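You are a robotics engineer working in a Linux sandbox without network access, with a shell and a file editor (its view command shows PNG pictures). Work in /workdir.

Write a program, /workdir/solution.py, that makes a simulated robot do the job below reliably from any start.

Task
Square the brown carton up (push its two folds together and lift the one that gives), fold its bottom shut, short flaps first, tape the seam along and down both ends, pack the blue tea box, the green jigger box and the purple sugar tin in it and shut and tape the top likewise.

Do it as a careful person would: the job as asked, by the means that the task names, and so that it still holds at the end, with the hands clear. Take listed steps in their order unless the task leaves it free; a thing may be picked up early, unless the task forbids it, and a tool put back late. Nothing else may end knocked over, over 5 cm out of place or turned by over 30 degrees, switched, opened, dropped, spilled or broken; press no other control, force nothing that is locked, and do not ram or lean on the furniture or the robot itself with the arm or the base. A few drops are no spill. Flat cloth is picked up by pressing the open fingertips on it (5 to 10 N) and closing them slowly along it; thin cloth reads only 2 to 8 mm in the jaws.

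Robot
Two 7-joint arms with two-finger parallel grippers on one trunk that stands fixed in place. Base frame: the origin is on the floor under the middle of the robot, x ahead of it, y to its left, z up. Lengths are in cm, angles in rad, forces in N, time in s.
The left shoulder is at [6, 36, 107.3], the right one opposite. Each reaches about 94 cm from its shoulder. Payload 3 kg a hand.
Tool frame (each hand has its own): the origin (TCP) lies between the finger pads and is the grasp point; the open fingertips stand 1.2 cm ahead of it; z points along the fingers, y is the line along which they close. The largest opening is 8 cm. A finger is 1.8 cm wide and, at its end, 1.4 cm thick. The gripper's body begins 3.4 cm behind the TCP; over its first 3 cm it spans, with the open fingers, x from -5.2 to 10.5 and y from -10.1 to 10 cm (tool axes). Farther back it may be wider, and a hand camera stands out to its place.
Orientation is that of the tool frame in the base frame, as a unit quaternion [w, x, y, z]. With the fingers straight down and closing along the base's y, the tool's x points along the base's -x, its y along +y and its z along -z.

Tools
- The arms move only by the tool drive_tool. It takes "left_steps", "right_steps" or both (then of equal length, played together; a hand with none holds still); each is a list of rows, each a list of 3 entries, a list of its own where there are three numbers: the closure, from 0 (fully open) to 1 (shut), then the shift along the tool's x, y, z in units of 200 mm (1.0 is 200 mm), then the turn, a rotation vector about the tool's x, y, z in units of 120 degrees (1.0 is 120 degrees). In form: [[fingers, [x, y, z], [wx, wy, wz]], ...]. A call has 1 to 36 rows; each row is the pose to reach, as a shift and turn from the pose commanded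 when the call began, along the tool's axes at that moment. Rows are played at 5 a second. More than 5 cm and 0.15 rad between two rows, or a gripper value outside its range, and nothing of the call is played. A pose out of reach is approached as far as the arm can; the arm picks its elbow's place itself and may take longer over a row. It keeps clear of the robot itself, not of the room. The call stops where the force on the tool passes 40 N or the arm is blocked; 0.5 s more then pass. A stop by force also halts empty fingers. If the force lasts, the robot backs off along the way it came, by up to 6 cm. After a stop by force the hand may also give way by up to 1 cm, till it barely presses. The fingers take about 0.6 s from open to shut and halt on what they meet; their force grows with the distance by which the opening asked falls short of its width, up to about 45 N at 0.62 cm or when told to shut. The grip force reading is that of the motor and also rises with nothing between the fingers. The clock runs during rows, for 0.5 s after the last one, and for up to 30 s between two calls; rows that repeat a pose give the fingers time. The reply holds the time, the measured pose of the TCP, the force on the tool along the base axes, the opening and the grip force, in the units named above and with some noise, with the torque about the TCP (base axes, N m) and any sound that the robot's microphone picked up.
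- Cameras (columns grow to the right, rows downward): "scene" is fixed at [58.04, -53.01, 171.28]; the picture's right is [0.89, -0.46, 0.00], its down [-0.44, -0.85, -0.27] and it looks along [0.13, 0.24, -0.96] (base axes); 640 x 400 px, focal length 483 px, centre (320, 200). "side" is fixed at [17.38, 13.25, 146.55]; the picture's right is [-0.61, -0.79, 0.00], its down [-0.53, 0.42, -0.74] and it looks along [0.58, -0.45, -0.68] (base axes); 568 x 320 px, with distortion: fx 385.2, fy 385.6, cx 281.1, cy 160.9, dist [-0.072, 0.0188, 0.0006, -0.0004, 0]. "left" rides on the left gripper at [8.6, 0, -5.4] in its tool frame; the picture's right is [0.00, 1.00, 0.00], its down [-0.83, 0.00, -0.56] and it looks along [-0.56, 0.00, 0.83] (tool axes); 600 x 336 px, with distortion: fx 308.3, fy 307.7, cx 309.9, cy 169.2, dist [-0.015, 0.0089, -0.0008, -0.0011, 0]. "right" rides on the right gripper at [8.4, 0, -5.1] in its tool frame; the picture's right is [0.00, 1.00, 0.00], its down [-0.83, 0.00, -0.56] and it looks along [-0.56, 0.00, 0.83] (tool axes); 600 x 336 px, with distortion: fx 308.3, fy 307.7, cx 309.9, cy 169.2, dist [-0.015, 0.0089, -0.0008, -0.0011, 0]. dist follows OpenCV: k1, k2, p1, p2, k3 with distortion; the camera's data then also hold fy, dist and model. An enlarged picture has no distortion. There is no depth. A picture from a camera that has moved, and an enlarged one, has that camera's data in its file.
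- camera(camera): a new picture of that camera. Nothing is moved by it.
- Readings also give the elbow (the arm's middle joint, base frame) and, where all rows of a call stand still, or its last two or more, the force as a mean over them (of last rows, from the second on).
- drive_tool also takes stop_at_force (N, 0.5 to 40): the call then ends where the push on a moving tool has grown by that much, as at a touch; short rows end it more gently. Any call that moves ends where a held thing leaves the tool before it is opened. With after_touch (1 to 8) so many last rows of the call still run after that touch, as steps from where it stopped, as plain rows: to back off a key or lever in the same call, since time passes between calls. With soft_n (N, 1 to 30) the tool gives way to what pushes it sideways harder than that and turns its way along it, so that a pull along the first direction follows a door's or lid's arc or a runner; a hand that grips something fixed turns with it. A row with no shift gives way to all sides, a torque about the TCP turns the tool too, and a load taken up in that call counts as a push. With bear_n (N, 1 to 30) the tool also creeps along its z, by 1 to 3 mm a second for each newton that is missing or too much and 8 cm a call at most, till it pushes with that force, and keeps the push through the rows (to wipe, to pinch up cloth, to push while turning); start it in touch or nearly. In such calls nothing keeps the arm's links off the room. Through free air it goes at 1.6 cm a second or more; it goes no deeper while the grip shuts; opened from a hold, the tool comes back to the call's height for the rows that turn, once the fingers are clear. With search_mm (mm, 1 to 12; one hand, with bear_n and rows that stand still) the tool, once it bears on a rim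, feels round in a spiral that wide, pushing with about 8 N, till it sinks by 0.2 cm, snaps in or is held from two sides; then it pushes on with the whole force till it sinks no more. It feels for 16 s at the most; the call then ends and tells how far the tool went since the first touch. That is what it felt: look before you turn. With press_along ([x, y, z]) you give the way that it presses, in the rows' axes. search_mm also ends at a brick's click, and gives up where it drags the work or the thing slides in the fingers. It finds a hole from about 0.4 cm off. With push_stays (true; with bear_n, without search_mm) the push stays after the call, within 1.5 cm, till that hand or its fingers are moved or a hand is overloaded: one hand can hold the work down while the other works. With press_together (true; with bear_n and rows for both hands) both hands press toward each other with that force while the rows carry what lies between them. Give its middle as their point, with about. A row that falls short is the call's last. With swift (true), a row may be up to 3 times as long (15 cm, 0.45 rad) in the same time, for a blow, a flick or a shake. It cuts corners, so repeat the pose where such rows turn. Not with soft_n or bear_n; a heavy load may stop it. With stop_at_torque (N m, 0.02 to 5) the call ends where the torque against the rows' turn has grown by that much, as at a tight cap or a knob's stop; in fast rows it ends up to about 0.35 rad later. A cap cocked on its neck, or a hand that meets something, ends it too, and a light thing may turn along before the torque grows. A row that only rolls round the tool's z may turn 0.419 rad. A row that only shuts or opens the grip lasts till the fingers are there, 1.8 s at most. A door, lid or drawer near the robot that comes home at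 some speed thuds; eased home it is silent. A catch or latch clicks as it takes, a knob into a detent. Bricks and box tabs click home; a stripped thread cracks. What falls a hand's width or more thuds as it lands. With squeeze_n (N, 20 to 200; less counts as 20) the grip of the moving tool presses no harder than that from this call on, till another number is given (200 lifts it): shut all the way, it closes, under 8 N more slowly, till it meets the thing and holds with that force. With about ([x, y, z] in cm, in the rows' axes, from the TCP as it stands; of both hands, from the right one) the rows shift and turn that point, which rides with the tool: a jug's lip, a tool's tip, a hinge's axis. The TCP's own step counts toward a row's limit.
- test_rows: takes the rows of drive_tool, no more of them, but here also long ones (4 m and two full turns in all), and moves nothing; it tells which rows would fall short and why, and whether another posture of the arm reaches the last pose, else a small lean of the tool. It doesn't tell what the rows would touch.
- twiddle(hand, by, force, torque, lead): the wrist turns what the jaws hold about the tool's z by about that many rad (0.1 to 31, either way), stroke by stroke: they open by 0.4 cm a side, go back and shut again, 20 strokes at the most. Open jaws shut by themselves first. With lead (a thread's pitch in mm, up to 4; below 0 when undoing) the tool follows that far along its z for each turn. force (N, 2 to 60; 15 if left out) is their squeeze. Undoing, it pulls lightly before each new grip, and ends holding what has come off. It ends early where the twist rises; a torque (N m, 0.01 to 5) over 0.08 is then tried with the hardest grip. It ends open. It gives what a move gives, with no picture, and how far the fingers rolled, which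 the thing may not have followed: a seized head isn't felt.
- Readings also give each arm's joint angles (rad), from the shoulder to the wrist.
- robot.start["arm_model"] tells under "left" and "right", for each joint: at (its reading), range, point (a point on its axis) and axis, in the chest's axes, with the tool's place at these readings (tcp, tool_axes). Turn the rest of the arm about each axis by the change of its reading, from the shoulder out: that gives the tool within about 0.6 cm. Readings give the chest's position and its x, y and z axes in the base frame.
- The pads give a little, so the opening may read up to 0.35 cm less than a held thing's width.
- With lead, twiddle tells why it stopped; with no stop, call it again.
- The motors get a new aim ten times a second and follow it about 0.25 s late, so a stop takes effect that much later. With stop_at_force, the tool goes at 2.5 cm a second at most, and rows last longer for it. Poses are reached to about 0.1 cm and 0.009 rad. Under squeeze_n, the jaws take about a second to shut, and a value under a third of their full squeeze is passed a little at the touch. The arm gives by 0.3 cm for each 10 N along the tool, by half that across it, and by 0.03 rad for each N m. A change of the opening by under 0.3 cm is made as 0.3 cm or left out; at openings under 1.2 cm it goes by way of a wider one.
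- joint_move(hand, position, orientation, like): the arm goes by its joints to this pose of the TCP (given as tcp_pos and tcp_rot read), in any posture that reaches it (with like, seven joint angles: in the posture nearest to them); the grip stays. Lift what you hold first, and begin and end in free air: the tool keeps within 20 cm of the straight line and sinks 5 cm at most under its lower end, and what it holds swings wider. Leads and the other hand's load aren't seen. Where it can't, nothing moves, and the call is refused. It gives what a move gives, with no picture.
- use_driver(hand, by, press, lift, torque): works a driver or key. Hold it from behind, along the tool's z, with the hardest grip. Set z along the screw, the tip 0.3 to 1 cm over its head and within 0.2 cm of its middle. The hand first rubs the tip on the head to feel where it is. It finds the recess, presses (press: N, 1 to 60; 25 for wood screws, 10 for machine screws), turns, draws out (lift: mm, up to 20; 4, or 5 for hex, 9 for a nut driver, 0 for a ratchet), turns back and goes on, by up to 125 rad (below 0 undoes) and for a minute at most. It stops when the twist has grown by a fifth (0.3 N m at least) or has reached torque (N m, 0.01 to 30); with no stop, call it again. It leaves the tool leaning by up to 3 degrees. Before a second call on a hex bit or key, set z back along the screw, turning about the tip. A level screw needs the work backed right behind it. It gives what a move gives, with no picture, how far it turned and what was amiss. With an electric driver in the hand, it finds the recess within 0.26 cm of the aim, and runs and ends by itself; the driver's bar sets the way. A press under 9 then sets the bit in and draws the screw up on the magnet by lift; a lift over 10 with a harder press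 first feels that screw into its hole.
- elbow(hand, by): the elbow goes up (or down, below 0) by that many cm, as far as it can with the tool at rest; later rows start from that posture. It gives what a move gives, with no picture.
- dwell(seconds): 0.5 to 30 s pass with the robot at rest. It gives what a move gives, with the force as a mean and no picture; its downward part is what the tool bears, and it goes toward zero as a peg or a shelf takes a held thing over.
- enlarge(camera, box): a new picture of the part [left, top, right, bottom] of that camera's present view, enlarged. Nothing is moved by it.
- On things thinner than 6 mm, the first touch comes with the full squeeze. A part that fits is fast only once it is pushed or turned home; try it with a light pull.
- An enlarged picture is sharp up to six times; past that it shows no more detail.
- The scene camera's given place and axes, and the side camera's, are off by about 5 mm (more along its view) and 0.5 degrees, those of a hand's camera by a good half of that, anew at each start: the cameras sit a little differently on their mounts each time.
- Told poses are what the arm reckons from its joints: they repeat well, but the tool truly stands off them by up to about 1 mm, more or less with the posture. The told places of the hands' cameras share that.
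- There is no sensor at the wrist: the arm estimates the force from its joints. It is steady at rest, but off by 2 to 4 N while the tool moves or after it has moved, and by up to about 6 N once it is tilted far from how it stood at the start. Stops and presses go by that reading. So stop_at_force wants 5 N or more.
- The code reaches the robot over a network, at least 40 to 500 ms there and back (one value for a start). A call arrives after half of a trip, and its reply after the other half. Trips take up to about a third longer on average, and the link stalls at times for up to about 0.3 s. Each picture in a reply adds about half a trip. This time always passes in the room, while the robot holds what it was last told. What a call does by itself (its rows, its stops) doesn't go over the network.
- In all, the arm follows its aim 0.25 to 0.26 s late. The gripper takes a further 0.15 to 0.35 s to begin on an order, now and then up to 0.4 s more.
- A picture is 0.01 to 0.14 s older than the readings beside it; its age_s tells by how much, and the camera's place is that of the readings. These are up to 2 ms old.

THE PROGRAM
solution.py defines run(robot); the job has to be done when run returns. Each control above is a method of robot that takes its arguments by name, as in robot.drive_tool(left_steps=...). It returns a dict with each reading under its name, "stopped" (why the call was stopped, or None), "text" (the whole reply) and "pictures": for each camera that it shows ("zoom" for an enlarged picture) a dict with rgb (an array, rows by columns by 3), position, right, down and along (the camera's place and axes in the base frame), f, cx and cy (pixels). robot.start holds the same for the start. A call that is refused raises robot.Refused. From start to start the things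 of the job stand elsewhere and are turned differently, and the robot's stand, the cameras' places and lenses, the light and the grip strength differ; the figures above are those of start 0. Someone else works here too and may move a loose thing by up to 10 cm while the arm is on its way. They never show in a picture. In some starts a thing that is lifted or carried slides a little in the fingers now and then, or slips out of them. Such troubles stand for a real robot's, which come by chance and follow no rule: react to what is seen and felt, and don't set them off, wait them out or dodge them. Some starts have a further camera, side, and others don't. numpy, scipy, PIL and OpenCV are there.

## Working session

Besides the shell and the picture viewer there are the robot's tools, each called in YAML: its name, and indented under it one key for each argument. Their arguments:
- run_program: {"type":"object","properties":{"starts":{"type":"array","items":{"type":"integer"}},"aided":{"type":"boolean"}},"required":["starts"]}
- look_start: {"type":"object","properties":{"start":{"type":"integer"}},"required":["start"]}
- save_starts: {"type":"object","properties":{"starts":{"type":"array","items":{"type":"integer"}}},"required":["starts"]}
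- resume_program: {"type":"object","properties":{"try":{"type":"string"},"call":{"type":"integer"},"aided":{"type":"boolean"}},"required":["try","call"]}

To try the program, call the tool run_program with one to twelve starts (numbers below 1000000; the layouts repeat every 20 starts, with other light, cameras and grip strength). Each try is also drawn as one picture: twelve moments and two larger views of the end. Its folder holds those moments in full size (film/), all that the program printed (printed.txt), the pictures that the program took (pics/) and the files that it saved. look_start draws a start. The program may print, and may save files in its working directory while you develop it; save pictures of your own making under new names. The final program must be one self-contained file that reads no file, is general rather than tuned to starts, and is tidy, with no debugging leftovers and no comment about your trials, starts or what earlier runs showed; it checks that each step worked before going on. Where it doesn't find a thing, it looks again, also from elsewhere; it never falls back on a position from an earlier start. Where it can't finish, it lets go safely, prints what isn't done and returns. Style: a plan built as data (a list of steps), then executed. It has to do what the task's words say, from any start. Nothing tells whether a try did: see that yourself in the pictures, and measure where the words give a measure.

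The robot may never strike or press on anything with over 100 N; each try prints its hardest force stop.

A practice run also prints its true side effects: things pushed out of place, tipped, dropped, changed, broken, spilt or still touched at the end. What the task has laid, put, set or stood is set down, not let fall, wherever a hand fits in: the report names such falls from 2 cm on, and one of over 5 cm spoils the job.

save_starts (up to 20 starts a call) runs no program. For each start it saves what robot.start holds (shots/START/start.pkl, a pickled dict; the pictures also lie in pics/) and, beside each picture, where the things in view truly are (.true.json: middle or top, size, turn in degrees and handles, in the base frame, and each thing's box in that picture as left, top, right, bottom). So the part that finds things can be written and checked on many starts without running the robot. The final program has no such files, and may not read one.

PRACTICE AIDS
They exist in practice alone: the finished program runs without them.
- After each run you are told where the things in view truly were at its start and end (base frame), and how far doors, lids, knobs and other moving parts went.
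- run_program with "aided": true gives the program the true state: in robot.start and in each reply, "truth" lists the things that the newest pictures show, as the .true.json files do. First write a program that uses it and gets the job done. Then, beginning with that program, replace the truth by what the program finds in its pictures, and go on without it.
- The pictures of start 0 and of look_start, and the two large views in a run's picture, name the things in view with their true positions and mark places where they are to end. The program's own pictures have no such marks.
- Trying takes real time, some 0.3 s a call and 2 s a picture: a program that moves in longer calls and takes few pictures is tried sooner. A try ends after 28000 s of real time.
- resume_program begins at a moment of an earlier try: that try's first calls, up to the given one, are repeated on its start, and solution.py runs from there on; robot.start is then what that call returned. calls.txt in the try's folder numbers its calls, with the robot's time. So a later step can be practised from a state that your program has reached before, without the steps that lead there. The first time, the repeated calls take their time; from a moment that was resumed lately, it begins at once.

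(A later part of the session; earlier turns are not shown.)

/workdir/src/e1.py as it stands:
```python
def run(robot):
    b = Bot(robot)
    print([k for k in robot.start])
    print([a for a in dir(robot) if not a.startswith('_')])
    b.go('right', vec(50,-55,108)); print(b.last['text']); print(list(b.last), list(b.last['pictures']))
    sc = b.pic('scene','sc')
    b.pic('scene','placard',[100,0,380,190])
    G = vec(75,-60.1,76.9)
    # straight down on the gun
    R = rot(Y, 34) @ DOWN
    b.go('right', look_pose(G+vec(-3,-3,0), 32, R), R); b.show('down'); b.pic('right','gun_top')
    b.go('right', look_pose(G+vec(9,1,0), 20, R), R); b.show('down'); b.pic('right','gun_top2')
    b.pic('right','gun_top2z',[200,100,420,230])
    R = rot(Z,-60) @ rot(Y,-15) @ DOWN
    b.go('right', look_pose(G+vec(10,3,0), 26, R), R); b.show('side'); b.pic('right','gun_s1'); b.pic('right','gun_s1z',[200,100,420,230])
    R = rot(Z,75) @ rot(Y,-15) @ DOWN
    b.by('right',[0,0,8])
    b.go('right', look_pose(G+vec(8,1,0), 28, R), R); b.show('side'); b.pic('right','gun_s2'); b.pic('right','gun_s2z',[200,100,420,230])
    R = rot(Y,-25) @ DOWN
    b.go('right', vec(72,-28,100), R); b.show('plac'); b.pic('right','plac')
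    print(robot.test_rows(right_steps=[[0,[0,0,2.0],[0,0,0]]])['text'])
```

run_program:
  starts: [180,185,186,191,195,197,198,199,187,192,182,193]

```text
start 180: the program ran to its end; ended at 1091 s after 668 calls; force stops 0; side effects: purple sugar tin was let fall 2 cm into its place; picture: runs/089_start180/film.png
truly, at the start (base frame, cm): blue tea box middle [61.9, -17.6, 76.1], turned 49.0 degrees; brown carton inside top [73.2, -33.3, 80.8], turned -153.0 degrees; green jigger box middle [68.7, 5.0, 76.1], turned -145.0 degrees; purple sugar tin middle [86.6, -13.1, 76.0], turned 132.0 degrees; brown carton right bottom flap middle [57.3, -37.4, 74.4], turned to -0.0 degrees (shut 90.0, open 0.0); brown carton back bottom flap middle [59.8, -35.7, 75.0], turned to 0.0 degrees (shut 90.0, open 0.0); brown carton right wall middle [60.9, -44.5, 74.4], turned to 2.0 degrees (shut 90.0, open 0.0); brown carton back wall middle [63.6, -43.2, 75.0], turned to 178.0 degrees (shut 90.0, open 0.0); brown carton right top flap middle [64.5, -51.7, 74.4], turned to -0.0 degrees (shut 90.0, open 0.0); brown carton back top flap middle [67.4, -50.7, 75.0], turned to 0.0 degrees (shut 90.0, open 0.0); brown carton front bottom flap middle [71.4, -29.8, 74.2], turned to 0.0 degrees (shut 90.0, open 0.0); brown carton left bottom flap middle [74.3, -28.8, 74.8], turned to 0.0 degrees (shut 90.0, open 0.0); brown carton left wall middle [77.9, -35.9, 74.8], turned to 2.0 degrees (shut 90.0, open 0.0); brown carton front top flap middle [79.0, -44.8, 74.2], turned to 0.0 degrees (shut 90.0, open 0.0); brown carton left top flap middle [81.5, -43.1, 74.8], turned to 0.0 degrees (shut 90.0, open 0.0)
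truly, at the end (base frame, cm): brown carton middle [64.9, -15.8, 79.2], turned 161.0 degrees
truly, parts that move: brown carton right bottom flap turns from 90 (shut) to 0 (open) degrees: -0 at the start, -0 to 149.1 on the way, 89.6 at the end; brown carton back bottom flap turns from 90 (shut) to 0 (open) degrees: 0 at the start, 0 to 90.4 on the way, 90 at the end; brown carton right wall turns from 90 (shut) to 0 (open) degrees: 2 at the start, 2 to 135 on the way, 87.1 at the end; brown carton back wall turns from 90 (shut) to 0 (open) degrees: 178 at the start, 45 to 178 on the way, 92.9 at the end; brown carton right top flap turns from 90 (shut) to 0 (open) degrees: -0 at the start, -105.9 to 140.6 on the way, 90 at the end; brown carton back top flap turns from 90 (shut) to 0 (open) degrees: 0 at the start, -127.9 to 90.4 on the way, 90.4 at the end; brown carton front bottom flap turns from 90 (shut) to 0 (open) degrees: 0 at the start, -0.2 to 90.4 on the way, 90 at the end; brown carton left bottom flap turns from 90 (shut) to 0 (open) degrees: 0 at the start, 0 to 147.4 on the way, 89.7 at the end
ALL DONE t=1090
carton 66.54 -9.54 -19.7

start 185: the program ran to its end; ended at 574 s after 311 calls; force stops 0; side effects: none; picture: runs/089_start185/film.png
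truly, at the start (base frame, cm): brown carton middle [72.1, -28.5, 74.2], turned -100.0 degrees; blue tea box middle [65.9, -5.7, 76.1], turned 112.0 degrees; brown carton inside top [67.7, -27.7, 80.8], turned -100.0 degrees; green jigger box middle [86.4, -13.2, 76.1], turned -57.0 degrees; purple sugar tin middle [80.1, -0.3, 76.0], turned 7.0 degrees; brown carton back bottom flap middle [61.6, -39.8, 75.0], turned to 0.0 degrees (shut 90.0, open 0.0); brown carton front bottom flap middle [63.8, -27.0, 74.2], turned to 0.0 degrees (shut 90.0, open 0.0); brown carton right bottom flap middle [61.5, -42.9, 74.4], turned to -0.0 degrees (shut 90.0, open 0.0); brown carton left bottom flap middle [64.7, -24.1, 74.8], turned to 0.0 degrees (shut 90.0, open 0.0); brown carton back wall middle [69.8, -41.3, 75.0], turned to 178.0 degrees (shut 90.0, open 0.0); brown carton right wall middle [69.3, -44.3, 74.4], turned to 2.0 degrees (shut 90.0, open 0.0); brown carton left wall middle [72.6, -25.5, 74.8], turned to 2.0 degrees (shut 90.0, open 0.0)
truly, at the end (base frame, cm): brown carton middle [66.6, -15.6, 74.2], turned -79.0 degrees; blue tea box middle [70.1, 24.6, 76.1], turned 90.0 degrees; brown carton inside top [62.2, -16.5, 80.8], turned -79.0 degrees; green jigger box middle [80.0, 24.6, 76.1], turned -90.0 degrees; purple sugar tin middle [60.0, 24.9, 76.0], turned 96.0 degrees; brown carton right bottom flap middle [61.7, -32.8, 74.4], turned to -0.0 degrees (shut 90.0, open 0.0); brown carton back bottom flap middle [60.8, -29.9, 75.0], turned to 0.0 degrees (shut 90.0, open 0.0); brown carton right wall middle [69.6, -31.4, 74.4], turned to 2.0 degrees (shut 90.0, open 0.0); brown carton back wall middle [69.0, -28.4, 75.0], turned to 178.0 degrees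 (shut 90.0, open 0.0)
truly, parts that move: brown carton back bottom flap turns from 90 (shut) to 0 (open) degrees: 0 at the start, 0 to 0 on the way, 0 at the end; brown carton front bottom flap turns from 90 (shut) to 0 (open) degrees: 0 at the start, 0 to 0.1 on the way, 0.1 at the end; brown carton right bottom flap turns from 90 (shut) to 0 (open) degrees: -0 at the start, -0 to -0 on the way, -0 at the end; brown carton left bottom flap turns from 90 (shut) to 0 (open) degrees: 0 at the start, 0 to 0 on the way, 0 at the end; brown carton back wall turns from 90 (shut) to 0 (open) degrees: 178 at the start, 177.6 to 178 on the way, 178 at the end; brown carton right wall turns from 90 (shut) to 0 (open) degrees: 2 at the start, 2 to 2.4 on the way, 2 at the end; brown carton left wall turns from 90 (shut) to 0 (open) degrees: 2 at the start, 2 to 2.4 on the way, 2 at the end; brown carton left top flap turns from 90 (shut) to 0 (open) degrees: 0 at the start, 0 to 0 on the way, 0 at the end
step 1 call 34 ['hover', 'travel', 'play', 'need']
set the things aside: a move was stopped: stopped in row 8 (left hand): the held thing left the tool; the commanded pose is now the measured one
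letting go: the blue tea box is not in the fingers
step 2 call 162 ['square_up', 'need']
square the carton up: the folds do not give
step 2 call 183 ['square_up', 'need']
square the carton up: the folds do not give
step 2 call 204 ['square_up', 'need']
square the carton up: the folds do not give
step 2 call 225 ['square_up', 'need']
square the carton up: the folds do not give
step 2 call 246 ['square_up', 'need']
square the carton up: the folds do not give
step 2 call 267 ['square_up', 'need']
square the carton up: the folds do not give
step 2 call 288 ['square_up', 'need']
square the carton up: the folds do not give
step 2 call 309 ['square_up', 'need']
square the carton up: the folds do not give
GAVE UP at 2
carton 66.54 -15.69 -79.9

start 186: the program ran to its end; ended at 978 s after 647 calls; force stops 0; side effects: purple sugar tin was let fall 2 cm into its place; picture: runs/089_start186/film.png
truly, at the start (base frame, cm): brown carton middle [75.1, -32.2, 74.2], turned -116.0 degrees; blue tea box middle [81.9, 7.1, 76.1], turned -48.0 degrees; brown carton inside top [71.1, -30.3, 80.8], turned -116.0 degrees; green jigger box middle [68.1, 13.1, 76.1], turned 0.0 degrees; purple sugar tin middle [78.8, -9.4, 76.0], turned -179.0 degrees; brown carton back bottom flap middle [61.9, -40.4, 75.0], turned to 0.0 degrees (shut 90.0, open 0.0); brown carton front bottom flap middle [67.5, -28.6, 74.2], turned to 0.0 degrees (shut 90.0, open 0.0); brown carton back wall middle [69.5, -44.0, 75.0], turned to 178.0 degrees (shut 90.0, open 0.0); brown carton left bottom flap middle [69.2, -26.1, 74.8], turned to 0.0 degrees (shut 90.0, open 0.0); brown carton left wall middle [76.4, -29.5, 74.8], turned to 2.0 degrees (shut 90.0, open 0.0); brown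 carton back top flap middle [77.0, -47.6, 75.0], turned to 0.0 degrees (shut 90.0, open 0.0); brown carton front top flap middle [82.6, -35.9, 74.2], turned to 0.0 degrees (shut 90.0, open 0.0); brown carton left top flap middle [83.6, -33.0, 74.8], turned to 0.0 degrees (shut 90.0, open 0.0); teal tape gun middle [80.0, -60.1, 76.9], turned 10.0 degrees
truly, at the end (base frame, cm): brown carton middle [63.5, -15.3, 79.2], turned 159.0 degrees; brown carton right top flap middle [59.7, -6.5, 83.9], turned to 90.0 degrees (shut 90.0, open 0.0)
truly, parts that move: brown carton back bottom flap turns from 90 (shut) to 0 (open) degrees: 0 at the start, 0 to 90.4 on the way, 90 at the end; brown carton front bottom flap turns from 90 (shut) to 0 (open) degrees: 0 at the start, 0 to 90.4 on the way, 90 at the end; brown carton back wall turns from 90 (shut) to 0 (open) degrees: 178 at the start, 45 to 178 on the way, 93 at the end; brown carton left bottom flap turns from 90 (shut) to 0 (open) degrees: 0 at the start, 0 to 149.7 on the way, 89.7 at the end; brown carton left wall turns from 90 (shut) to 0 (open) degrees: 2 at the start, 2 to 135 on the way, 87 at the end; brown carton back top flap turns from 90 (shut) to 0 (open) degrees: 0 at the start, -129 to 90.4 on the way, 90.3 at the end; brown carton front top flap turns from 90 (shut) to 0 (open) degrees: 0 at the start, -131.6 to 90.5 on the way, 90.3 at the end; brown carton left top flap turns from 90 (shut) to 0 (open) degrees: 0 at the start, -106.7 to 159.1 on the way, 96.4 at the end
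step 2 call 113 ['square_up', 'need']
square the carton up: the folds do not give
ALL DONE t=978
carton 64.81 -8.84 -21.3

start 191: the program ran to its end; ended at 1129 s after 791 calls; force stops 0; side effects: purple sugar tin was let fall 2 cm into its place; picture: runs/089_start191/film.png
truly, at the start (base frame, cm): brown carton middle [68.4, -25.7, 74.2], turned 47.0 degrees; blue tea box middle [66.3, -1.5, 76.1], turned 49.0 degrees; brown carton inside top [71.7, -28.7, 80.8], turned 47.0 degrees; green jigger box middle [72.6, 16.7, 76.1], turned -67.0 degrees; purple sugar tin middle [83.6, 6.4, 76.0], turned -66.0 degrees; brown carton left top flap middle [60.5, -22.5, 74.8], turned to 0.0 degrees (shut 90.0, open 0.0); brown carton left wall middle [66.4, -27.9, 74.8], turned to 2.0 degrees (shut 90.0, open 0.0); brown carton front top flap middle [62.2, -20.0, 74.2], turned to 0.0 degrees (shut 90.0, open 0.0); brown carton left bottom flap middle [72.3, -33.3, 74.8], turned to 0.0 degrees (shut 90.0, open 0.0); brown carton front bottom flap middle [74.6, -31.4, 74.2], turned to 0.0 degrees (shut 90.0, open 0.0); brown carton right top flap middle [73.3, -8.5, 74.4], turned to -0.0 degrees (shut 90.0, open 0.0); brown carton back top flap middle [71.0, -10.5, 75.0], turned to 0.0 degrees (shut 90.0, open 0.0); brown carton back wall middle [77.2, -16.1, 75.0], turned to 178.0 degrees (shut 90.0, open 0.0); brown carton back bottom flap middle [83.4, -21.8, 75.0], turned to 0.0 degrees (shut 90.0, open 0.0); teal tape gun middle [75.0, -60.1, 76.9], turned 10.0 degrees
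truly, at the end (base frame, cm): brown carton middle [65.0, -15.5, 79.2], turned 160.0 degrees
truly, parts that move: brown carton left top flap turns from 90 (shut) to 0 (open) degrees: 0 at the start, -107.5 to 154.3 on the way, 93.3 at the end; brown carton left wall turns from 90 (shut) to 0 (open) degrees: 2 at the start, 2 to 135 on the way, 87 at the end; brown carton front top flap turns from 90 (shut) to 0 (open) degrees: 0 at the start, -131 to 90.5 on the way, 90.3 at the end; brown carton left bottom flap turns from 90 (shut) to 0 (open) degrees: 0 at the start, 0 to 147.8 on the way, 89.7 at the end; brown carton front bottom flap turns from 90 (shut) to 0 (open) degrees: 0 at the start, -0.2 to 90.4 on the way, 90 at the end; brown carton right top flap turns from 90 (shut) to 0 (open) degrees: -0 at the start, -105.4 to 140.6 on the way, 90 at the end; brown carton back top flap turns from 90 (shut) to 0 (open) degrees: 0 at the start, -127.2 to 90.4 on the way, 90.3 at the end; brown carton back wall turns from 90 (shut) to 0 (open) degrees: 178 at the start, 45 to 178 on the way, 93 at the end
step 13 call 406 ['approach', 'rise', 'play', 'need']
pack the blue tea box: a move was stopped: stopped in row 4 (left hand): the held thing left the tool; the commanded pose is now the measured one
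letting go: the blue tea box is not in the fingers
step 14 call 466 ['approach', 'travel', 'play', 'need']
pack the green jigger box: a move was stopped: stopped in row 6 (left hand): the held thing left the tool; the commanded pose is now the measured one
letting go: the green jigger box is not in the fingers
step 18 call 682 ['tape_seam', 'lay_gun_down', 'play', 'need']
tape the top: a move was stopped: stopped in row 16 (right hand): the held thing left the tool; the commanded pose is now the measured one
step 19 call 757 ['put_gun_back', 'take_gun', 'play', 'need']
put the tape gun back again: a move was stopped: stopped in row 11 (right hand): the held thing left the tool; the commanded pose is now the measured one
ALL DONE t=1128
carton 66.7 -9.04 -19.6

start 195: the program ran to its end; ended at 1239 s after 841 calls; force stops 0; side effects: none; picture: runs/089_start195/film.png
truly, at the start (base frame, cm): brown carton middle [73.8, -23.4, 74.2], turned -97.0 degrees; blue tea box middle [77.0, -6.0, 76.1], turned -69.0 degrees; brown carton inside top [69.3, -22.8, 80.8], turned -97.0 degrees; green jigger box middle [88.0, -5.9, 76.1], turned 106.0 degrees; purple sugar tin middle [81.1, 13.5, 76.0], turned -109.0 degrees; brown carton back bottom flap middle [63.8, -35.2, 75.0], turned to 0.0 degrees (shut 90.0, open 0.0); brown carton front bottom flap middle [65.4, -22.3, 74.2], turned to 0.0 degrees (shut 90.0, open 0.0); brown carton left bottom flap middle [66.2, -19.4, 74.8], turned to 0.0 degrees (shut 90.0, open 0.0); brown carton back wall middle [72.1, -36.2, 75.0], turned to 178.0 degrees (shut 90.0, open 0.0); brown carton right wall middle [71.7, -39.3, 74.4], turned to 2.0 degrees (shut 90.0, open 0.0); brown carton left wall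 middle [74.1, -20.4, 74.8], turned to 2.0 degrees (shut 90.0, open 0.0); brown carton back top flap middle [80.4, -37.3, 75.0], turned to 0.0 degrees (shut 90.0, open 0.0)
truly, at the end (base frame, cm): brown carton middle [69.8, -12.5, 79.2], turned 160.0 degrees
truly, parts that move: brown carton back bottom flap turns from 90 (shut) to 0 (open) degrees: 0 at the start, 0 to 90.4 on the way, 90 at the end; brown carton front bottom flap turns from 90 (shut) to 0 (open) degrees: 0 at the start, -0.3 to 90.4 on the way, 90 at the end; brown carton left bottom flap turns from 90 (shut) to 0 (open) degrees: 0 at the start, 0 to 148.6 on the way, 89.6 at the end; brown carton back wall turns from 90 (shut) to 0 (open) degrees: 178 at the start, 45 to 178 on the way, 92.9 at the end; brown carton right wall turns from 90 (shut) to 0 (open) degrees: 2 at the start, 2 to 135 on the way, 87.1 at the end; brown carton left wall turns from 90 (shut) to 0 (open) degrees: 2 at the start, 2 to 135 on the way, 87.1 at the end; brown carton back top flap turns from 90 (shut) to 0 (open) degrees: 0 at the start, -128.6 to 90.4 on the way, 90.4 at the end; brown carton right bottom flap turns from 90 (shut) to 0 (open) degrees: -0 at the start, -0 to 147.3 on the way, 89.7 at the end
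step 7 call 264 ['tape_seam', 'tape_far_end', 'need']
tape the bottom: the tape gun has slid in the fingers
step 7 call 287 ['close_in_on_gun', 'close_in', 'approach', 'need']
tape the bottom: the tape gun has turned over
step 14 call 545 ['approach', 'rise', 'play', 'need']
pack the green jigger box: a move was stopped: stopped in row 1 (left hand): the held thing left the tool; the commanded pose is now the measured one
letting go: the green jigger box is not in the fingers
step 18 call 782 ['tape_seam', 'lay_gun_down', 'play', 'need']
tape the top: a move was stopped: stopped in row 6 (right hand): the held thing left the tool; the commanded pose is now the measured one
ALL DONE t=1239
carton 71.34 -5.9 -19.0

start 197: the program ran to its end; ended at 975 s after 643 calls; force stops 0; side effects: none; picture: runs/089_start197/film.png
truly, at the start (base frame, cm): brown carton middle [76.9, -24.0, 74.2], turned -84.0 degrees; blue tea box middle [70.4, 6.1, 76.1], turned -34.0 degrees; brown carton inside top [72.5, -24.4, 80.8], turned -84.0 degrees; green jigger box middle [67.0, -6.3, 76.1], turned -176.0 degrees; purple sugar tin middle [81.1, 4.3, 76.0], turned -90.0 degrees; brown carton back bottom flap middle [69.8, -37.7, 75.0], turned to 0.0 degrees (shut 90.0, open 0.0); brown carton front bottom flap middle [68.6, -24.8, 74.2], turned to 0.0 degrees (shut 90.0, open 0.0); brown carton left bottom flap middle [68.7, -21.8, 74.8], turned to 0.0 degrees (shut 90.0, open 0.0); brown carton right bottom flap middle [70.5, -40.7, 74.4], turned to -0.0 degrees (shut 90.0, open 0.0); brown carton back wall middle [78.2, -36.9, 75.0], turned to 178.0 degrees (shut 90.0, open 0.0); brown carton left wall middle [76.6, -21.0, 74.8], turned to 2.0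 degrees (shut 90.0, open 0.0); brown carton back top flap middle [86.5, -36.1, 75.0], turned to 0.0 degrees (shut 90.0, open 0.0); brown carton left top flap middle [84.6, -20.2, 74.8], turned to 0.0 degrees (shut 90.0, open 0.0); brown carton front top flap middle [85.3, -23.2, 74.2], turned to 0.0 degrees (shut 90.0, open 0.0); teal tape gun middle [75.0, -65.1, 76.9], turned 10.0 degrees
truly, at the end (base frame, cm): brown carton middle [63.8, -15.9, 79.2], turned 160.0 degrees; brown carton front top flap middle [65.0, -12.8, 84.3], turned to 90.3 degrees (shut 90.0, open 0.0)
truly, parts that move: brown carton back bottom flap turns from 90 (shut) to 0 (open) degrees: 0 at the start, 0 to 90.4 on the way, 90 at the end; brown carton front bottom flap turns from 90 (shut) to 0 (open) degrees: 0 at the start, -0.1 to 90.4 on the way, 90 at the end; brown carton left bottom flap turns from 90 (shut) to 0 (open) degrees: 0 at the start, 0 to 148.2 on the way, 89.7 at the end; brown carton right bottom flap turns from 90 (shut) to 0 (open) degrees: -0 at the start, -0 to 150.6 on the way, 89.6 at the end; brown carton back wall turns from 90 (shut) to 0 (open) degrees: 178 at the start, 45 to 178 on the way, 93 at the end; brown carton left wall turns from 90 (shut) to 0 (open) degrees: 2 at the start, 2 to 135 on the way, 87 at the end; brown carton back top flap turns from 90 (shut) to 0 (open) degrees: 0 at the start, -127.5 to 90.4 on the way, 90.3 at the end; brown carton left top flap turns from 90 (shut) to 0 (open) degrees: 0 at the start, -105.2 to 150.3 on the way, 90.9 at the end
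step 1 call 58 ['shift', 'go', 'play', 'need']
set the things aside: a move was stopped: stopped in row 1 (left hand): the held thing left the tool; the commanded pose is now the measured one
letting go: the green jigger box is not in the fingers
ALL DONE t=974
carton 65.39 -9.39 -20.3

start 198: the program ran to its end; ended at 1035 s after 636 calls; force stops 0; side effects: purple sugar tin was let fall 2 cm into its place; picture: runs/089_start198/film.png
truly, at the start (base frame, cm): brown carton middle [67.6, -22.3, 74.2], turned -81.0 degrees; blue tea box middle [57.2, 2.2, 76.1], turned -108.0 degrees; brown carton inside top [63.2, -23.0, 80.8], turned -81.0 degrees; green jigger box middle [71.3, -1.7, 76.1], turned 124.0 degrees; purple sugar tin middle [90.4, 8.1, 76.0], turned 51.0 degrees; brown carton back bottom flap middle [61.2, -36.4, 75.0], turned to 0.0 degrees (shut 90.0, open 0.0); brown carton front bottom flap middle [59.3, -23.6, 74.2], turned to 0.0 degrees (shut 90.0, open 0.0); brown carton left bottom flap middle [59.2, -20.6, 74.8], turned to 0.0 degrees (shut 90.0, open 0.0); brown carton back wall middle [69.5, -35.2, 75.0], turned to 178.0 degrees (shut 90.0, open 0.0); brown carton left wall middle [67.1, -19.4, 74.8], turned to 2.0 degrees (shut 90.0, open 0.0); brown carton right wall middle [70.0, -38.2, 74.4], turned to 2.0 degrees (shut 90.0, open 0.0); brown carton back top flap middle [77.8, -33.9, 75.0], turned to 0.0 degrees (shut 90.0, open 0.0); brown carton front top flap middle [75.9, -21.1, 74.2], turned to 0.0 degrees (shut 90.0, open 0.0); brown carton left top flap middle [75.0, -18.2, 74.8], turned to 0.0 degrees (shut 90.0, open 0.0); teal tape gun middle [75.0, -60.1, 76.9], turned 10.0 degrees
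truly, at the end (base frame, cm): brown carton middle [64.9, -15.3, 79.2], turned 160.0 degrees
truly, parts that move: brown carton back bottom flap turns from 90 (shut) to 0 (open) degrees: 0 at the start, 0 to 90.4 on the way, 90 at the end; brown carton front bottom flap turns from 90 (shut) to 0 (open) degrees: 0 at the start, -0.1 to 90.4 on the way, 90 at the end; brown carton left bottom flap turns from 90 (shut) to 0 (open) degrees: 0 at the start, 0 to 150.4 on the way, 89.6 at the end; brown carton back wall turns from 90 (shut) to 0 (open) degrees: 178 at the start, 45 to 178 on the way, 93 at the end; brown carton left wall turns from 90 (shut) to 0 (open) degrees: 2 at the start, 2 to 135 on the way, 87 at the end; brown carton right wall turns from 90 (shut) to 0 (open) degrees: 2 at the start, 2 to 135 on the way, 87 at the end; brown carton back top flap turns from 90 (shut) to 0 (open) degrees: 0 at the start, -128.5 to 90.4 on the way, 90.3 at the end; brown carton front top flap turns from 90 (shut) to 0 (open) degrees: 0 at the start, -130.3 to 90.5 on the way, 90.3 at the end
ALL DONE t=1034
carton 66.84 -8.62 -20.0

start 199: the program ran to its end; ended at 986 s after 670 calls; force stops 0; side effects: none; picture: runs/089_start199/film.png
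truly, at the start (base frame, cm): brown carton middle [74.8, -17.2, 74.2], turned -140.0 degrees; blue tea box middle [64.1, 7.8, 76.1], turned 117.0 degrees; brown carton inside top [71.9, -13.8, 80.8], turned -140.0 degrees; green jigger box middle [76.0, 5.7, 76.1], turned 40.0 degrees; purple sugar tin middle [89.5, 7.0, 76.0], turned -50.0 degrees; brown carton back wall middle [64.9, -25.6, 75.0], turned to 178.0 degrees (shut 90.0, open 0.0); brown carton right wall middle [62.6, -27.5, 74.4], turned to 2.0 degrees (shut 90.0, open 0.0); brown carton back bottom flap middle [59.5, -19.2, 75.0], turned to 0.0 degrees (shut 90.0, open 0.0); brown carton right bottom flap middle [57.4, -21.4, 74.4], turned to -0.0 degrees (shut 90.0, open 0.0); brown carton back top flap middle [70.3, -32.0, 75.0], turned to 0.0 degrees (shut 90.0, open 0.0); brown carton right top flap middle [67.8, -33.6, 74.4], turned to -0.0 degrees (shut 90.0, open 0.0); brown carton front bottom flap middle [69.4, -10.8, 74.2], turned to 0.0 degrees (shut 90.0, open 0.0); brown carton left wall middle [77.1, -15.2, 74.8], turned to 2.0 degrees (shut 90.0, open 0.0); brown carton front top flap middle [80.2, -23.5, 74.2], turned to 0.0 degrees (shut 90.0, open 0.0); brown carton left bottom flap middle [71.9, -9.1, 74.8], turned to 0.0 degrees (shut 90.0, open 0.0); brown carton left top flap middle [82.3, -21.3, 74.8], turned to 0.0 degrees (shut 90.0, open 0.0)
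truly, at the end (base frame, cm): brown carton middle [65.3, -15.2, 79.2], turned 160.0 degrees
truly, parts that move: brown carton back wall turns from 90 (shut) to 0 (open) degrees: 178 at the start, 45 to 178 on the way, 92.9 at the end; brown carton right wall turns from 90 (shut) to 0 (open) degrees: 2 at the start, 2 to 135 on the way, 87.1 at the end; brown carton back bottom flap turns from 90 (shut) to 0 (open) degrees: 0 at the start, 0 to 90.4 on the way, 90 at the end; brown carton right bottom flap turns from 90 (shut) to 0 (open) degrees: -0 at the start, -0 to 152.6 on the way, 89.6 at the end; brown carton back top flap turns from 90 (shut) to 0 (open) degrees: 0 at the start, -125.2 to 90.4 on the way, 90.4 at the end; brown carton right top flap turns from 90 (shut) to 0 (open) degrees: -0 at the start, -102.5 to 140.6 on the way, 90 at the end; brown carton front bottom flap turns from 90 (shut) to 0 (open) degrees: 0 at the start, -0.2 to 90.4 on the way, 90 at the end; brown carton left wall turns from 90 (shut) to 0 (open) degrees: 2 at the start, 2 to 135 on the way, 87.1 at the end
ALL DONE t=986
carton 67.38 -8.73 -19.3

start 187: the program ran to its end; ended at 1141 s after 640 calls; force stops 0; side effects: purple sugar tin was let fall 2 cm into its place; picture: runs/089_start187/film.png
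truly, at the start (base frame, cm): brown carton middle [65.2, -26.4, 74.2], turned -83.0 degrees; blue tea box middle [75.6, -5.8, 76.1], turned 95.0 degrees; brown carton inside top [60.8, -27.0, 80.8], turned -83.0 degrees; green jigger box middle [76.8, 15.2, 76.1], turned 19.0 degrees; purple sugar tin middle [66.3, 5.7, 76.0], turned 93.0 degrees; brown carton back bottom flap middle [58.6, -40.4, 75.0], turned to 0.0 degrees (shut 90.0, open 0.0); brown carton back wall middle [66.9, -39.3, 75.0], turned to 178.0 degrees (shut 90.0, open 0.0); brown carton front bottom flap middle [56.9, -27.5, 74.2], turned to 0.0 degrees (shut 90.0, open 0.0); brown carton left bottom flap middle [56.9, -24.5, 74.8], turned to 0.0 degrees (shut 90.0, open 0.0); brown carton back top flap middle [75.2, -38.2, 75.0], turned to 0.0 degrees (shut 90.0, open 0.0); brown carton left wall middle [64.8, -23.4, 74.8], turned to 2.0 degrees (shut 90.0, open 0.0); brown carton front top flap middle [73.5, -25.3, 74.2], turned to 0.0 degrees (shut 90.0, open 0.0); brown carton left top flap middle [72.8, -22.4, 74.8], turned to 0.0 degrees (shut 90.0, open 0.0); teal tape gun middle [75.0, -65.1, 76.9], turned 10.0 degrees
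truly, at the end (base frame, cm): brown carton middle [64.6, -15.7, 79.2], turned 159.0 degrees
truly, parts that move: brown carton back bottom flap turns from 90 (shut) to 0 (open) degrees: 0 at the start, 0 to 90.4 on the way, 90 at the end; brown carton back wall turns from 90 (shut) to 0 (open) degrees: 178 at the start, 45 to 178 on the way, 92.9 at the end; brown carton front bottom flap turns from 90 (shut) to 0 (open) degrees: 0 at the start, -0.2 to 90.4 on the way, 90 at the end; brown carton left bottom flap turns from 90 (shut) to 0 (open) degrees: 0 at the start, 0 to 148.5 on the way, 89.7 at the end; brown carton back top flap turns from 90 (shut) to 0 (open) degrees: 0 at the start, -129.2 to 90.4 on the way, 90.3 at the end; brown carton left wall turns from 90 (shut) to 0 (open) degrees: 2 at the start, 2 to 135 on the way, 87.1 at the end; brown carton front top flap turns from 90 (shut) to 0 (open) degrees: 0 at the start, -130.6 to 90.4 on the way, 90.3 at the end; brown carton left top flap turns from 90 (shut) to 0 (open) degrees: 0 at the start, -106 to 150 on the way, 90.7 at the end
ALL DONE t=1139
carton 66.54 -9.14 -21.1

start 192: the program ran to its end; ended at 1161 s after 624 calls; force stops 0; side effects: purple sugar tin was let fall 2 cm into its place; picture: runs/089_start192/film.png
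truly, at the start (base frame, cm): brown carton middle [69.0, -30.1, 74.2], turned -67.0 degrees; blue tea box middle [68.3, 6.9, 76.1], turned -61.0 degrees; brown carton inside top [64.9, -31.8, 80.8], turned -67.0 degrees; green jigger box middle [66.3, -5.2, 76.1], turned 23.0 degrees; purple sugar tin middle [79.6, -5.4, 76.0], turned -138.0 degrees; brown carton left bottom flap middle [60.5, -30.4, 74.8], turned to 0.0 degrees (shut 90.0, open 0.0); brown carton front bottom flap middle [61.3, -33.3, 74.2], turned to 0.0 degrees (shut 90.0, open 0.0); brown carton left wall middle [67.8, -27.3, 74.8], turned to 2.0 degrees (shut 90.0, open 0.0); brown carton back bottom flap middle [66.4, -45.3, 75.0], turned to 0.0 degrees (shut 90.0, open 0.0); brown carton right bottom flap middle [67.9, -47.9, 74.4], turned to -0.0 degrees (shut 90.0, open 0.0); brown carton left top flap middle [75.2, -24.1, 74.8], turned to 0.0 degrees (shut 90.0, open 0.0); brown carton back wall middle [74.1, -42.0, 75.0], turned to 178.0 degrees (shut 90.0, open 0.0); brown carton front top flap middle [76.7, -26.8, 74.2], turned to 0.0 degrees (shut 90.0, open 0.0); brown carton right wall middle [75.3, -44.8, 74.4], turned to 2.0 degrees (shut 90.0, open 0.0)
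truly, at the end (base frame, cm): brown carton middle [65.1, -15.9, 79.2], turned 162.0 degrees
truly, parts that move: brown carton left bottom flap turns from 90 (shut) to 0 (open) degrees: 0 at the start, 0 to 150.4 on the way, 89.7 at the end; brown carton front bottom flap turns from 90 (shut) to 0 (open) degrees: 0 at the start, -0.1 to 90.4 on the way, 90 at the end; brown carton left wall turns from 90 (shut) to 0 (open) degrees: 2 at the start, 2 to 135 on the way, 87 at the end; brown carton back bottom flap turns from 90 (shut) to 0 (open) degrees: 0 at the start, 0 to 90.4 on the way, 90 at the end; brown carton right bottom flap turns from 90 (shut) to 0 (open) degrees: -0 at the start, -0 to 148.3 on the way, 89.6 at the end; brown carton left top flap turns from 90 (shut) to 0 (open) degrees: 0 at the start, -105.1 to 153.1 on the way, 92.6 at the end; brown carton back wall turns from 90 (shut) to 0 (open) degrees: 178 at the start, 45 to 178 on the way, 93 at the end; brown carton front top flap turns from 90 (shut) to 0 (open) degrees: 0 at the start, -130 to 90.5 on the way, 90.3 at the end
ALL DONE t=1158
carton 66.57 -9.38 -17.9

start 182: the program ran to its end; ended at 1158 s after 637 calls; force stops 0; side effects: purple sugar tin was let fall 2 cm into its place; picture: runs/089_start182/film.png
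truly, at the start (base frame, cm): brown carton middle [67.5, -24.5, 74.2], turned -83.0 degrees; blue tea box middle [86.3, 6.5, 76.1], turned -134.0 degrees; brown carton inside top [63.0, -25.0, 80.8], turned -83.0 degrees; green jigger box middle [74.1, 1.0, 76.1], turned -15.0 degrees; purple sugar tin middle [88.2, -6.2, 76.0], turned -175.0 degrees; brown carton front bottom flap middle [59.1, -25.4, 74.2], turned to 0.0 degrees (shut 90.0, open 0.0); brown carton left bottom flap middle [59.2, -22.4, 74.8], turned to 0.0 degrees (shut 90.0, open 0.0); brown carton back bottom flap middle [60.6, -38.3, 75.0], turned to 0.0 degrees (shut 90.0, open 0.0); brown carton right bottom flap middle [61.4, -41.3, 74.4], turned to -0.0 degrees (shut 90.0, open 0.0); brown carton left wall middle [67.1, -21.5, 74.8], turned to 2.0 degrees (shut 90.0, open 0.0); brown carton back wall middle [69.0, -37.4, 75.0], turned to 178.0 degrees (shut 90.0, open 0.0); brown carton right wall middle [69.3, -40.4, 74.4], turned to 2.0 degrees (shut 90.0, open 0.0); brown carton left top flap middle [75.1, -20.6, 74.8], turned to 0.0 degrees (shut 90.0, open 0.0); brown carton front top flap middle [75.8, -23.5, 74.2], turned to 0.0 degrees (shut 90.0, open 0.0); brown carton back top flap middle [77.3, -36.4, 75.0], turned to 0.0 degrees (shut 90.0, open 0.0); brown carton right top flap middle [77.2, -39.4, 74.4], turned to -0.0 degrees (shut 90.0, open 0.0)
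truly, at the end (base frame, cm): brown carton middle [65.0, -15.6, 79.2], turned 160.0 degrees
truly, parts that move: brown carton front bottom flap turns from 90 (shut) to 0 (open) degrees: 0 at the start, -0.2 to 90.4 on the way, 90 at the end; brown carton left bottom flap turns from 90 (shut) to 0 (open) degrees: 0 at the start, 0 to 148.3 on the way, 89.7 at the end; brown carton back bottom flap turns from 90 (shut) to 0 (open) degrees: 0 at the start, 0 to 90.4 on the way, 90 at the end; brown carton right bottom flap turns from 90 (shut) to 0 (open) degrees: -0 at the start, -0 to 149.9 on the way, 89.6 at the end; brown carton left wall turns from 90 (shut) to 0 (open) degrees: 2 at the start, 2 to 135 on the way, 87.1 at the end; brown carton back wall turns from 90 (shut) to 0 (open) degrees: 178 at the start, 45 to 178 on the way, 92.9 at the end; brown carton right wall turns from 90 (shut) to 0 (open) degrees: 2 at the start, 2 to 135 on the way, 87.1 at the end; brown carton left top flap turns from 90 (shut) to 0 (open) degrees: 0 at the start, -105.8 to 145.5 on the way, 90 at the end
ALL DONE t=1155
carton 66.59 -9.13 -20.1

start 193: the program ran to its end; ended at 1138 s after 638 calls; force stops 0; side effects: purple sugar tin was let fall 2 cm into its place; picture: runs/089_start193/film.png
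truly, at the start (base frame, cm): brown carton middle [68.8, -19.4, 74.2], turned -73.0 degrees; blue tea box middle [85.7, -0.5, 76.1], turned 37.0 degrees; brown carton inside top [64.5, -20.7, 80.8], turned -73.0 degrees; green jigger box middle [73.2, 10.2, 76.1], turned -4.0 degrees; purple sugar tin middle [87.5, 18.5, 76.0], turned -33.0 degrees; brown carton left bottom flap middle [60.2, -18.8, 74.8], turned to 0.0 degrees (shut 90.0, open 0.0); brown carton front bottom flap middle [60.7, -21.8, 74.2], turned to 0.0 degrees (shut 90.0, open 0.0); brown carton back bottom flap middle [64.5, -34.2, 75.0], turned to 0.0 degrees (shut 90.0, open 0.0); brown carton left wall middle [67.9, -16.5, 74.8], turned to 2.0 degrees (shut 90.0, open 0.0); brown carton back wall middle [72.5, -31.8, 75.0], turned to 178.0 degrees (shut 90.0, open 0.0); brown carton right wall middle [73.4, -34.7, 74.4], turned to 2.0 degrees (shut 90.0, open 0.0); brown carton left top flap middle [75.5, -14.2, 74.8], turned to 0.0 degrees (shut 90.0, open 0.0); brown carton front top flap middle [76.8, -16.9, 74.2], turned to 0.0 degrees (shut 90.0, open 0.0); brown carton back top flap middle [80.6, -29.4, 75.0], turned to 0.0 degrees (shut 90.0, open 0.0)
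truly, at the end (base frame, cm): brown carton middle [63.9, -15.0, 79.2], turned 162.0 degrees; brown carton right top flap middle [59.6, -6.5, 83.9], turned to 90.2 degrees (shut 90.0, open 0.0)
truly, parts that move: brown carton left bottom flap turns from 90 (shut) to 0 (open) degrees: 0 at the start, 0 to 146.7 on the way, 89.7 at the end; brown carton front bottom flap turns from 90 (shut) to 0 (open) degrees: 0 at the start, 0 to 90.4 on the way, 90 at the end; brown carton back bottom flap turns from 90 (shut) to 0 (open) degrees: 0 at the start, 0 to 90.4 on the way, 90 at the end; brown carton left wall turns from 90 (shut) to 0 (open) degrees: 2 at the start, 2 to 135 on the way, 87.1 at the end; brown carton back wall turns from 90 (shut) to 0 (open) degrees: 178 at the start, 45 to 178 on the way, 92.9 at the end; brown carton right wall turns from 90 (shut) to 0 (open) degrees: 2 at the start, 2 to 135 on the way, 87.1 at the end; brown carton left top flap turns from 90 (shut) to 0 (open) degrees: 0 at the start, -107 to 155.4 on the way, 94.1 at the end; brown carton front top flap turns from 90 (shut) to 0 (open) degrees: 0 at the start, -131.4 to 90.5 on the way, 90.4 at the end
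ALL DONE t=1136
carton 65.06 -8.44 -17.0
```

```bash
cd /workdir; cat log.py | head -30; python3 log.py 089_start185 148 183 | cut -c1-190; grep -n "flat" runs/089_start185/sight.txt | tail -8 | cut -c1-150
```

```text
"""log.py RUN from to [q]"""
import sys, json, glob, numpy as np
d = glob.glob('/workdir/runs/%s*' % sys.argv[1])[0]
for j in map(json.loads, open(d + '/log.txt')):
    if int(sys.argv[2]) <= j['n'] <= int(sys.argv[3]):
        hs = [h for h in j['hands'] if h in sys.argv or not ('left' in sys.argv or 'right' in sys.argv)]
        if hs: print(j['n'], '/'.join(j['where'][-3:]), *['| %s %s ' % (h[0], ' '.join('%.1f' % v for v in j[h + '_tcp_pos'])) + ('q ' + ' '.join('%.2f' % v for v in j[h + '_joint angles']) if 'q' in sys.argv else 'F %s w%.2f' % (' '.join('%.0f' % v for v in j[h + '_force']), j[h + '_width'])) for h in hs], j['heard'] or '', (j['stopped'] or '')[:50])
148 close_in/to/approach | l 65.8 -1.1 79.3 F -0 -0 -1 w5.22 | r 68.8 -37.2 79.3 F 1 0 1 w5.20  
153 square_up | l 65.8 -2.0 76.7 F -0 0 -1 w5.22 | r 69.0 -38.0 76.7 F 0 0 2 w5.20  
154 square_up | l 65.8 -1.9 75.2 F -1 1 -1 w5.22 | r 69.1 -38.1 75.4 F 0 -1 4 w5.17  
155 square_up | l 66.2 -3.2 75.2 F -3 20 4 w5.22 | r 68.9 -36.8 75.3 F 4 -21 4 w5.20  
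156 square_up | l 66.4 -3.2 75.2 F -4 28 5 w5.22 | r 68.9 -36.8 75.3 F 4 -30 2 w5.20  
157 square_up | l 66.5 -3.3 75.2 F -4 31 6 w5.22 | r 68.8 -36.8 75.3 F 4 -33 2 w5.20  
158 square_up | l 66.0 -2.8 76.6 F -2 10 -3 w5.22 | r 68.8 -36.1 80.1 F 2 -11 -1 w5.20  
159 square_up | l 66.1 -2.6 78.8 F -3 15 -2 w5.22 | r 68.8 -36.1 81.0 F 1 -15 -0 w5.20  
160 square_up | l 66.2 -2.8 81.1 F -4 26 -3 w5.22 | r 68.9 -36.5 81.6 F 3 -28 -1 w5.20  
161 square_up/retracing | l 65.7 -2.0 76.2 F -1 0 -1 w5.22 | r 69.1 -38.1 76.3 F 0 -1 -0 w5.20  
162 square_up/retracing | l 65.8 -1.1 79.2 F -1 -1 -0 w5.22 | r 68.7 -37.2 79.3 F 0 -0 -1 w5.20  
163 let_go/rest/rise | l 65.8 -1.1 100.9 F -0 -1 -2 w5.22 | r 68.7 -37.3 100.8 F -1 0 -1 w5.20  
164 let_go/rest/travel | l 46.0 29.7 106.0 F -0 -1 -0 w5.22 | r 44.2 -46.2 105.8 F 0 -0 0 w5.20  
165 square_up/approach/travel | l 65.8 -1.9 88.2 F -0 -0 -1 w5.22 | r 69.0 -38.1 88.3 F 1 -0 0 w5.20  
166 square_up/approach | l 65.7 -2.0 79.3 F 0 -1 -2 w5.22 | r 69.0 -38.0 79.3 F 0 1 -0 w5.20  
167 to/approach/rise | l 65.9 -1.9 87.9 F -0 -1 -2 w5.22 | r 69.0 -38.1 87.8 F 1 -0 -1 w5.20  
168 to/approach/travel | l 65.8 -1.9 88.2 F -1 -1 -2 w5.22 | r 69.0 -38.1 88.2 F 1 0 -3 w5.20  
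169 close_in/to/approach | l 65.8 -2.0 79.2 F -1 -1 1 w5.22 | r 69.0 -38.0 79.3 F -1 -0 1 w5.20  
174 square_up | l 65.5 -2.2 76.7 F -2 -0 1 w5.22 | r 69.3 -38.3 76.8 F 1 -1 2 w5.20  
175 square_up | l 65.5 -2.2 75.2 F -2 0 2 w5.22 | r 69.3 -38.3 75.3 F 0 2 2 w5.20  
176 square_up | l 66.0 -3.5 75.2 F -3 21 5 w5.22 | r 69.1 -37.1 75.3 F 4 -22 2 w5.20  
177 square_up | l 66.2 -3.6 75.2 F -4 30 8 w5.22 | r 69.1 -37.1 75.3 F 5 -30 2 w5.20  
178 square_up | l 66.2 -3.6 75.2 F -4 33 8 w5.22 | r 69.1 -37.1 75.3 F 5 -33 2 w5.20  
179 square_up | l 65.8 -3.1 76.5 F -2 12 -4 w5.22 | r 69.0 -36.3 80.1 F 3 -13 -0 w5.20  
180 square_up | l 65.8 -3.0 78.7 F -2 16 -2 w5.22 | r 69.1 -36.4 80.9 F 2 -16 -1 w5.20  
181 square_up | l 65.9 -3.2 81.0 F -5 26 -3 w5.22 | r 69.1 -36.8 81.6 F 4 -27 0 w5.20  
182 square_up/retracing | l 65.5 -2.2 76.2 F -1 -2 -1 w5.22 | r 69.3 -38.3 76.2 F 1 0 -2 w5.20  
183 square_up/retracing | l 65.9 -2.0 79.2 F -0 -0 -1 w5.22 | r 69.1 -38.0 79.2 F 0 0 -1 w5.20  
25:  #152 flat  (66.71, -13.55, -84.9 deg) [0.94 0.72 0.27]    0.2s
27:  #173 flat  (66.59, -13.81, -83.9 deg) [0.95 0.72 0.18]    0.2s
29:  #194 flat  (66.65, -14.17, -83.2 deg) [0.95 0.72 0.14]    0.1s
31:  #215 flat  (66.77, -14.47, -82.9 deg) [0.95 0.72 0.29]    0.1s
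33:  #236 flat  (66.55, -14.81, -82.0 deg) [0.95 0.72 0.32]    0.1s
35:  #257 flat  (66.48, -15.07, -81.0 deg) [0.95 0.72 0.33]    0.1s
37:  #278 flat  (66.50, -15.45, -80.4 deg) [0.95 0.71 0.32]    0.1s
39:  #299 flat  (66.54, -15.69, -79.9 deg) [0.95 0.71 0.22]    0.1s
```

```bash
cd /workdir && python3 log.py 089_start186 100 140 | cut -c1-190; grep -n "flat" runs/089_start186/sight.txt | tail -4 | cut -c1-150
```

```text
103 square_up | l 65.0 -1.8 76.7 F -0 -2 0 w5.18 | r 68.6 -38.1 76.9 F -1 3 2 w5.22  
104 square_up | l 65.1 -1.8 75.3 F 0 -1 1 w5.18 | r 68.6 -38.0 75.4 F -2 2 2 w5.22  
105 square_up | l 65.5 -3.2 75.2 F -2 19 5 w5.18 | r 68.4 -36.8 75.5 F 0 -17 1 w5.22  
106 square_up | l 65.7 -3.2 75.2 F -3 26 6 w5.18 | r 68.4 -36.8 75.5 F 1 -25 2 w5.22  
107 square_up | l 65.8 -3.2 75.2 F -3 30 8 w5.18 | r 68.4 -36.8 75.4 F 1 -28 2 w5.22  
108 square_up | l 65.8 -3.2 75.2 F -3 30 8 w5.18 | r 68.4 -36.8 75.4 F 0 -29 2 w5.22  
109 square_up | l 65.3 -2.7 76.6 F -0 11 -2 w5.18 | r 68.4 -36.1 80.2 F -1 -11 0 w5.22  
110 square_up | l 65.3 -2.6 78.8 F -1 14 -1 w5.18 | r 68.4 -36.2 81.1 F -0 -13 0 w5.22  
111 square_up | l 65.5 -2.7 81.1 F -3 24 -1 w5.18 | r 68.4 -36.5 81.8 F 2 -25 -0 w5.22  
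112 square_up/retracing | l 65.1 -1.8 76.0 F -0 -2 0 w5.18 | r 68.5 -38.0 76.2 F -1 2 -0 w5.22  
113 square_up/retracing | l 65.2 -0.8 79.2 F -1 -1 -0 w5.18 | r 68.3 -37.1 79.4 F -1 1 0 w5.22  
114 let_go/rest/rise | l 65.0 -0.8 100.9 F -0 -2 -0 w5.18 | r 68.3 -37.1 101.0 F -1 2 2 w5.22  
115 let_go/rest/travel | l 45.9 30.1 105.9 F -1 -1 0 w5.18 | r 44.0 -45.9 106.0 F 1 0 1 w5.22  
116 square_up/approach/travel | l 65.0 -1.8 88.3 F 0 -1 1 w5.18 | r 68.6 -38.1 88.4 F -1 1 2 w5.22  
117 square_up/approach | l 65.1 -1.8 79.2 F -0 -2 0 w5.18 | r 68.6 -38.0 79.4 F -0 3 0 w5.22  
118 to/approach/rise | l 65.1 -1.8 87.9 F 0 -3 -0 w5.18 | r 68.5 -38.0 87.9 F -1 1 -1 w5.22  
119 to/approach/travel | l 65.0 -1.8 88.2 F -1 -2 -0 w5.18 | r 68.5 -38.0 88.4 F -1 1 -2 w5.22  
120 close_in/to/approach | l 65.0 -1.8 79.3 F 1 -1 -0 w5.18 | r 68.6 -38.0 79.3 F -2 3 3 w5.22  
125 square_up | l 65.5 -2.0 76.7 F 0 -1 1 w5.18 | r 68.9 -38.3 76.9 F -0 1 2 w5.22  
126 square_up | l 65.5 -2.0 75.2 F 1 -1 1 w5.18 | r 68.9 -38.3 75.4 F -0 1 1 w5.22  
127 square_up | l 66.0 -3.4 75.2 F -2 18 5 w5.18 | r 68.7 -37.0 75.5 F 1 -18 -1 w5.22  
128 square_up | l 66.1 -3.4 75.2 F -3 27 7 w5.18 | r 68.7 -37.0 75.5 F 2 -27 -0 w5.22  
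129 square_up | l 66.2 -3.4 75.2 F -3 31 7 w5.18 | r 68.7 -37.0 75.5 F 2 -31 -0 w5.22  
130 square_up | l 65.7 -3.2 76.7 F -1 5 -2 w5.18 | r 68.7 -36.1 80.2 F -0 -7 -1 w5.22  
131 square_up | l 65.6 -3.3 78.9 F 1 5 -0 w5.18 | r 68.6 -36.0 81.0 F -1 -4 -1 w5.22  
132 square_up | l 65.7 -4.1 81.3 F -0 3 -1 w5.18 | r 68.6 -35.5 81.7 F -1 -2 -1 w5.22  
133 square_up | l 65.8 -4.7 82.7 F -1 2 -0 w5.18 | r 68.6 -34.4 83.1 F 1 -2 1 w5.22  
134 square_up | l 65.8 -5.4 84.0 F -0 1 0 w5.18 | r 68.4 -33.3 84.3 F -1 -3 1 w5.22  
135 square_up | l 65.9 -6.1 85.0 F -1 3 2 w5.18 | r 68.3 -31.9 85.4 F -2 -4 1 w5.22  
136 square_up | l 65.9 -7.0 85.9 F -1 0 0 w5.18 | r 68.1 -30.2 86.2 F -2 -1 -0 w5.22  
137 square_up | l 66.0 -8.5 87.5 F -1 0 -1 w5.18 | r 68.0 -29.1 86.7 F -3 -1 -2 w5.22  
138 square_up | l 66.2 -9.9 88.7 F -0 0 0 w5.18 | r 67.9 -27.7 87.1 F -1 -0 -2 w5.22  
139 square_up | l 66.4 -10.5 89.4 F -1 7 3 w5.18 | r 67.9 -26.6 87.4 F 1 -9 -1 w5.22  
18:  #93 flat  (66.21, -12.54, -85.1 deg) [0.99 0.76 1.92]    0.1s
19:  #102 flat  (66.22, -13.47, -84.6 deg) [0.97 0.63 0.39]    0.1s
21:  #124 flat  (66.64, -13.70, -84.9 deg) [0.97 0.64 0.39]    0.1s
23:  #148 flat  None [0.63 0.83 -0.07]    0.2s
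```

```bash
cd /workdir && cat exp.py; ls ex; cat ex/e1.py | head -40; grep -n '"step": 2' runs/089_start185/states.txt | cut -c1-200; sed -n 148,156p runs/089_start185/calls.txt
```

```text
"""exp.py FILE: solution.py = program + z_dev helpers + FILE's run()"""
import sys, subprocess
subprocess.run(['./build'] + sys.argv[2:])
open('solution.py', 'a').write('\n\n' + open(sys.argv[1]).read())
e1.py
e2.py
def say(job, tag):
    r = job.rig.reply; c = job.carton
    f, t = np.array(r['right_force']), np.array(r['right_torque'])
    print(tag, 'F %.1f %.1f T %.2f w%.2f' % (f @ c.ex, f[2], t @ c.ey, r['right_width']), r.get('heard') or '')


def lay_tape(self):
    rig = self.rig

    def near_end():
        return rot(self.carton.ey, -12) @ upright(self.carton.yaw + 180)
    rig.rise(['left'], self.top + 10)
    rig.travel({'left': (self.carton.at(-7, 0, self.top + 10), near_end())}, 0.2)
    self.hold_down(-7, 0, near_end())
    carton = self.carton
    self.roll([(14, -4.3, 5, -13), (13.5, -4.3, 5)], 3)
    self.allow_for_slide()
    rig.wait(1); say(self, 'free')
    self.roll([(13, -4.3, 5), (9.8, -4.3, 5)]); say(self, 'in 9.8')
    for s in (0.5, 2):
        rig.wait(s); say(self, ' wait')
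    self.roll([(8.8, -4.3, 5)]); say(self, 'in 8.8')
    for s in (0.5, 2):
        rig.wait(s); say(self, ' wait')
    self.roll([(8.4, -4.3, 5), (6.4, 0, 5)]); say(self, 'ramp')
    self.roll([(7.0, 2.8, 5), (8.3, 2.8, 5)]); say(self, 'over')
    rig.wait(1); say(self, ' wait')
    free = rig.forces()
    self.roll([(8.3, 1.3, 5)], 0.25); say(self, 'down')
    z = 1.3 - rig.bear(['right'], -Z, free, 9, give=0.045, limit=1.5)['right']
    self.roll([(6, z, 5)]); say(self, 'z %.2f' % z)
    rig.shift('left', Z * 5)
    rig.shift('left', Z * 3 + carton.ey * 20)
    self.roll([(0, z - 0.1, 25), (-8, z - 0.3, 45)], 0.6); say(self, 'top')
    self.hold_down(-1.5, 5, rot(carton.ex, -25) @ upright(carton.yaw - 90))
    self.roll([(-10, z, 50), (-12.5, z, 60), (-12.5, z - 1, 95)], 0.4); say(self, 'round')
    rig.wait(1); say(self, ' wait')
    self.roll([(-12.5, z - 2, 95), (-10.5, z - 2, 95)], 0.4); say(self, 'in')
    rig.wait(1); say(self, ' wait')
    self.roll([(-10.5, z - 6.2, 95)], 0.4); say(self, 'down')
3:{"step": 2, "call": 113, "items": {"blue tea box": [70.12445459153135, 24.18750237980849, 89.5], "green jigger box": [80.1566122193961, 24.239659081306527, 86.0], "purple sugar tin": [59.6875, 24.56
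148 222.6 s drive_tool
149 222.7 s camera
150 222.9 s camera
151 223.1 s camera
152 223.2 s camera
153 224.9 s drive_tool
154 226.9 s drive_tool
155 229.5 s drive_tool
156 230.6 s drive_tool
```

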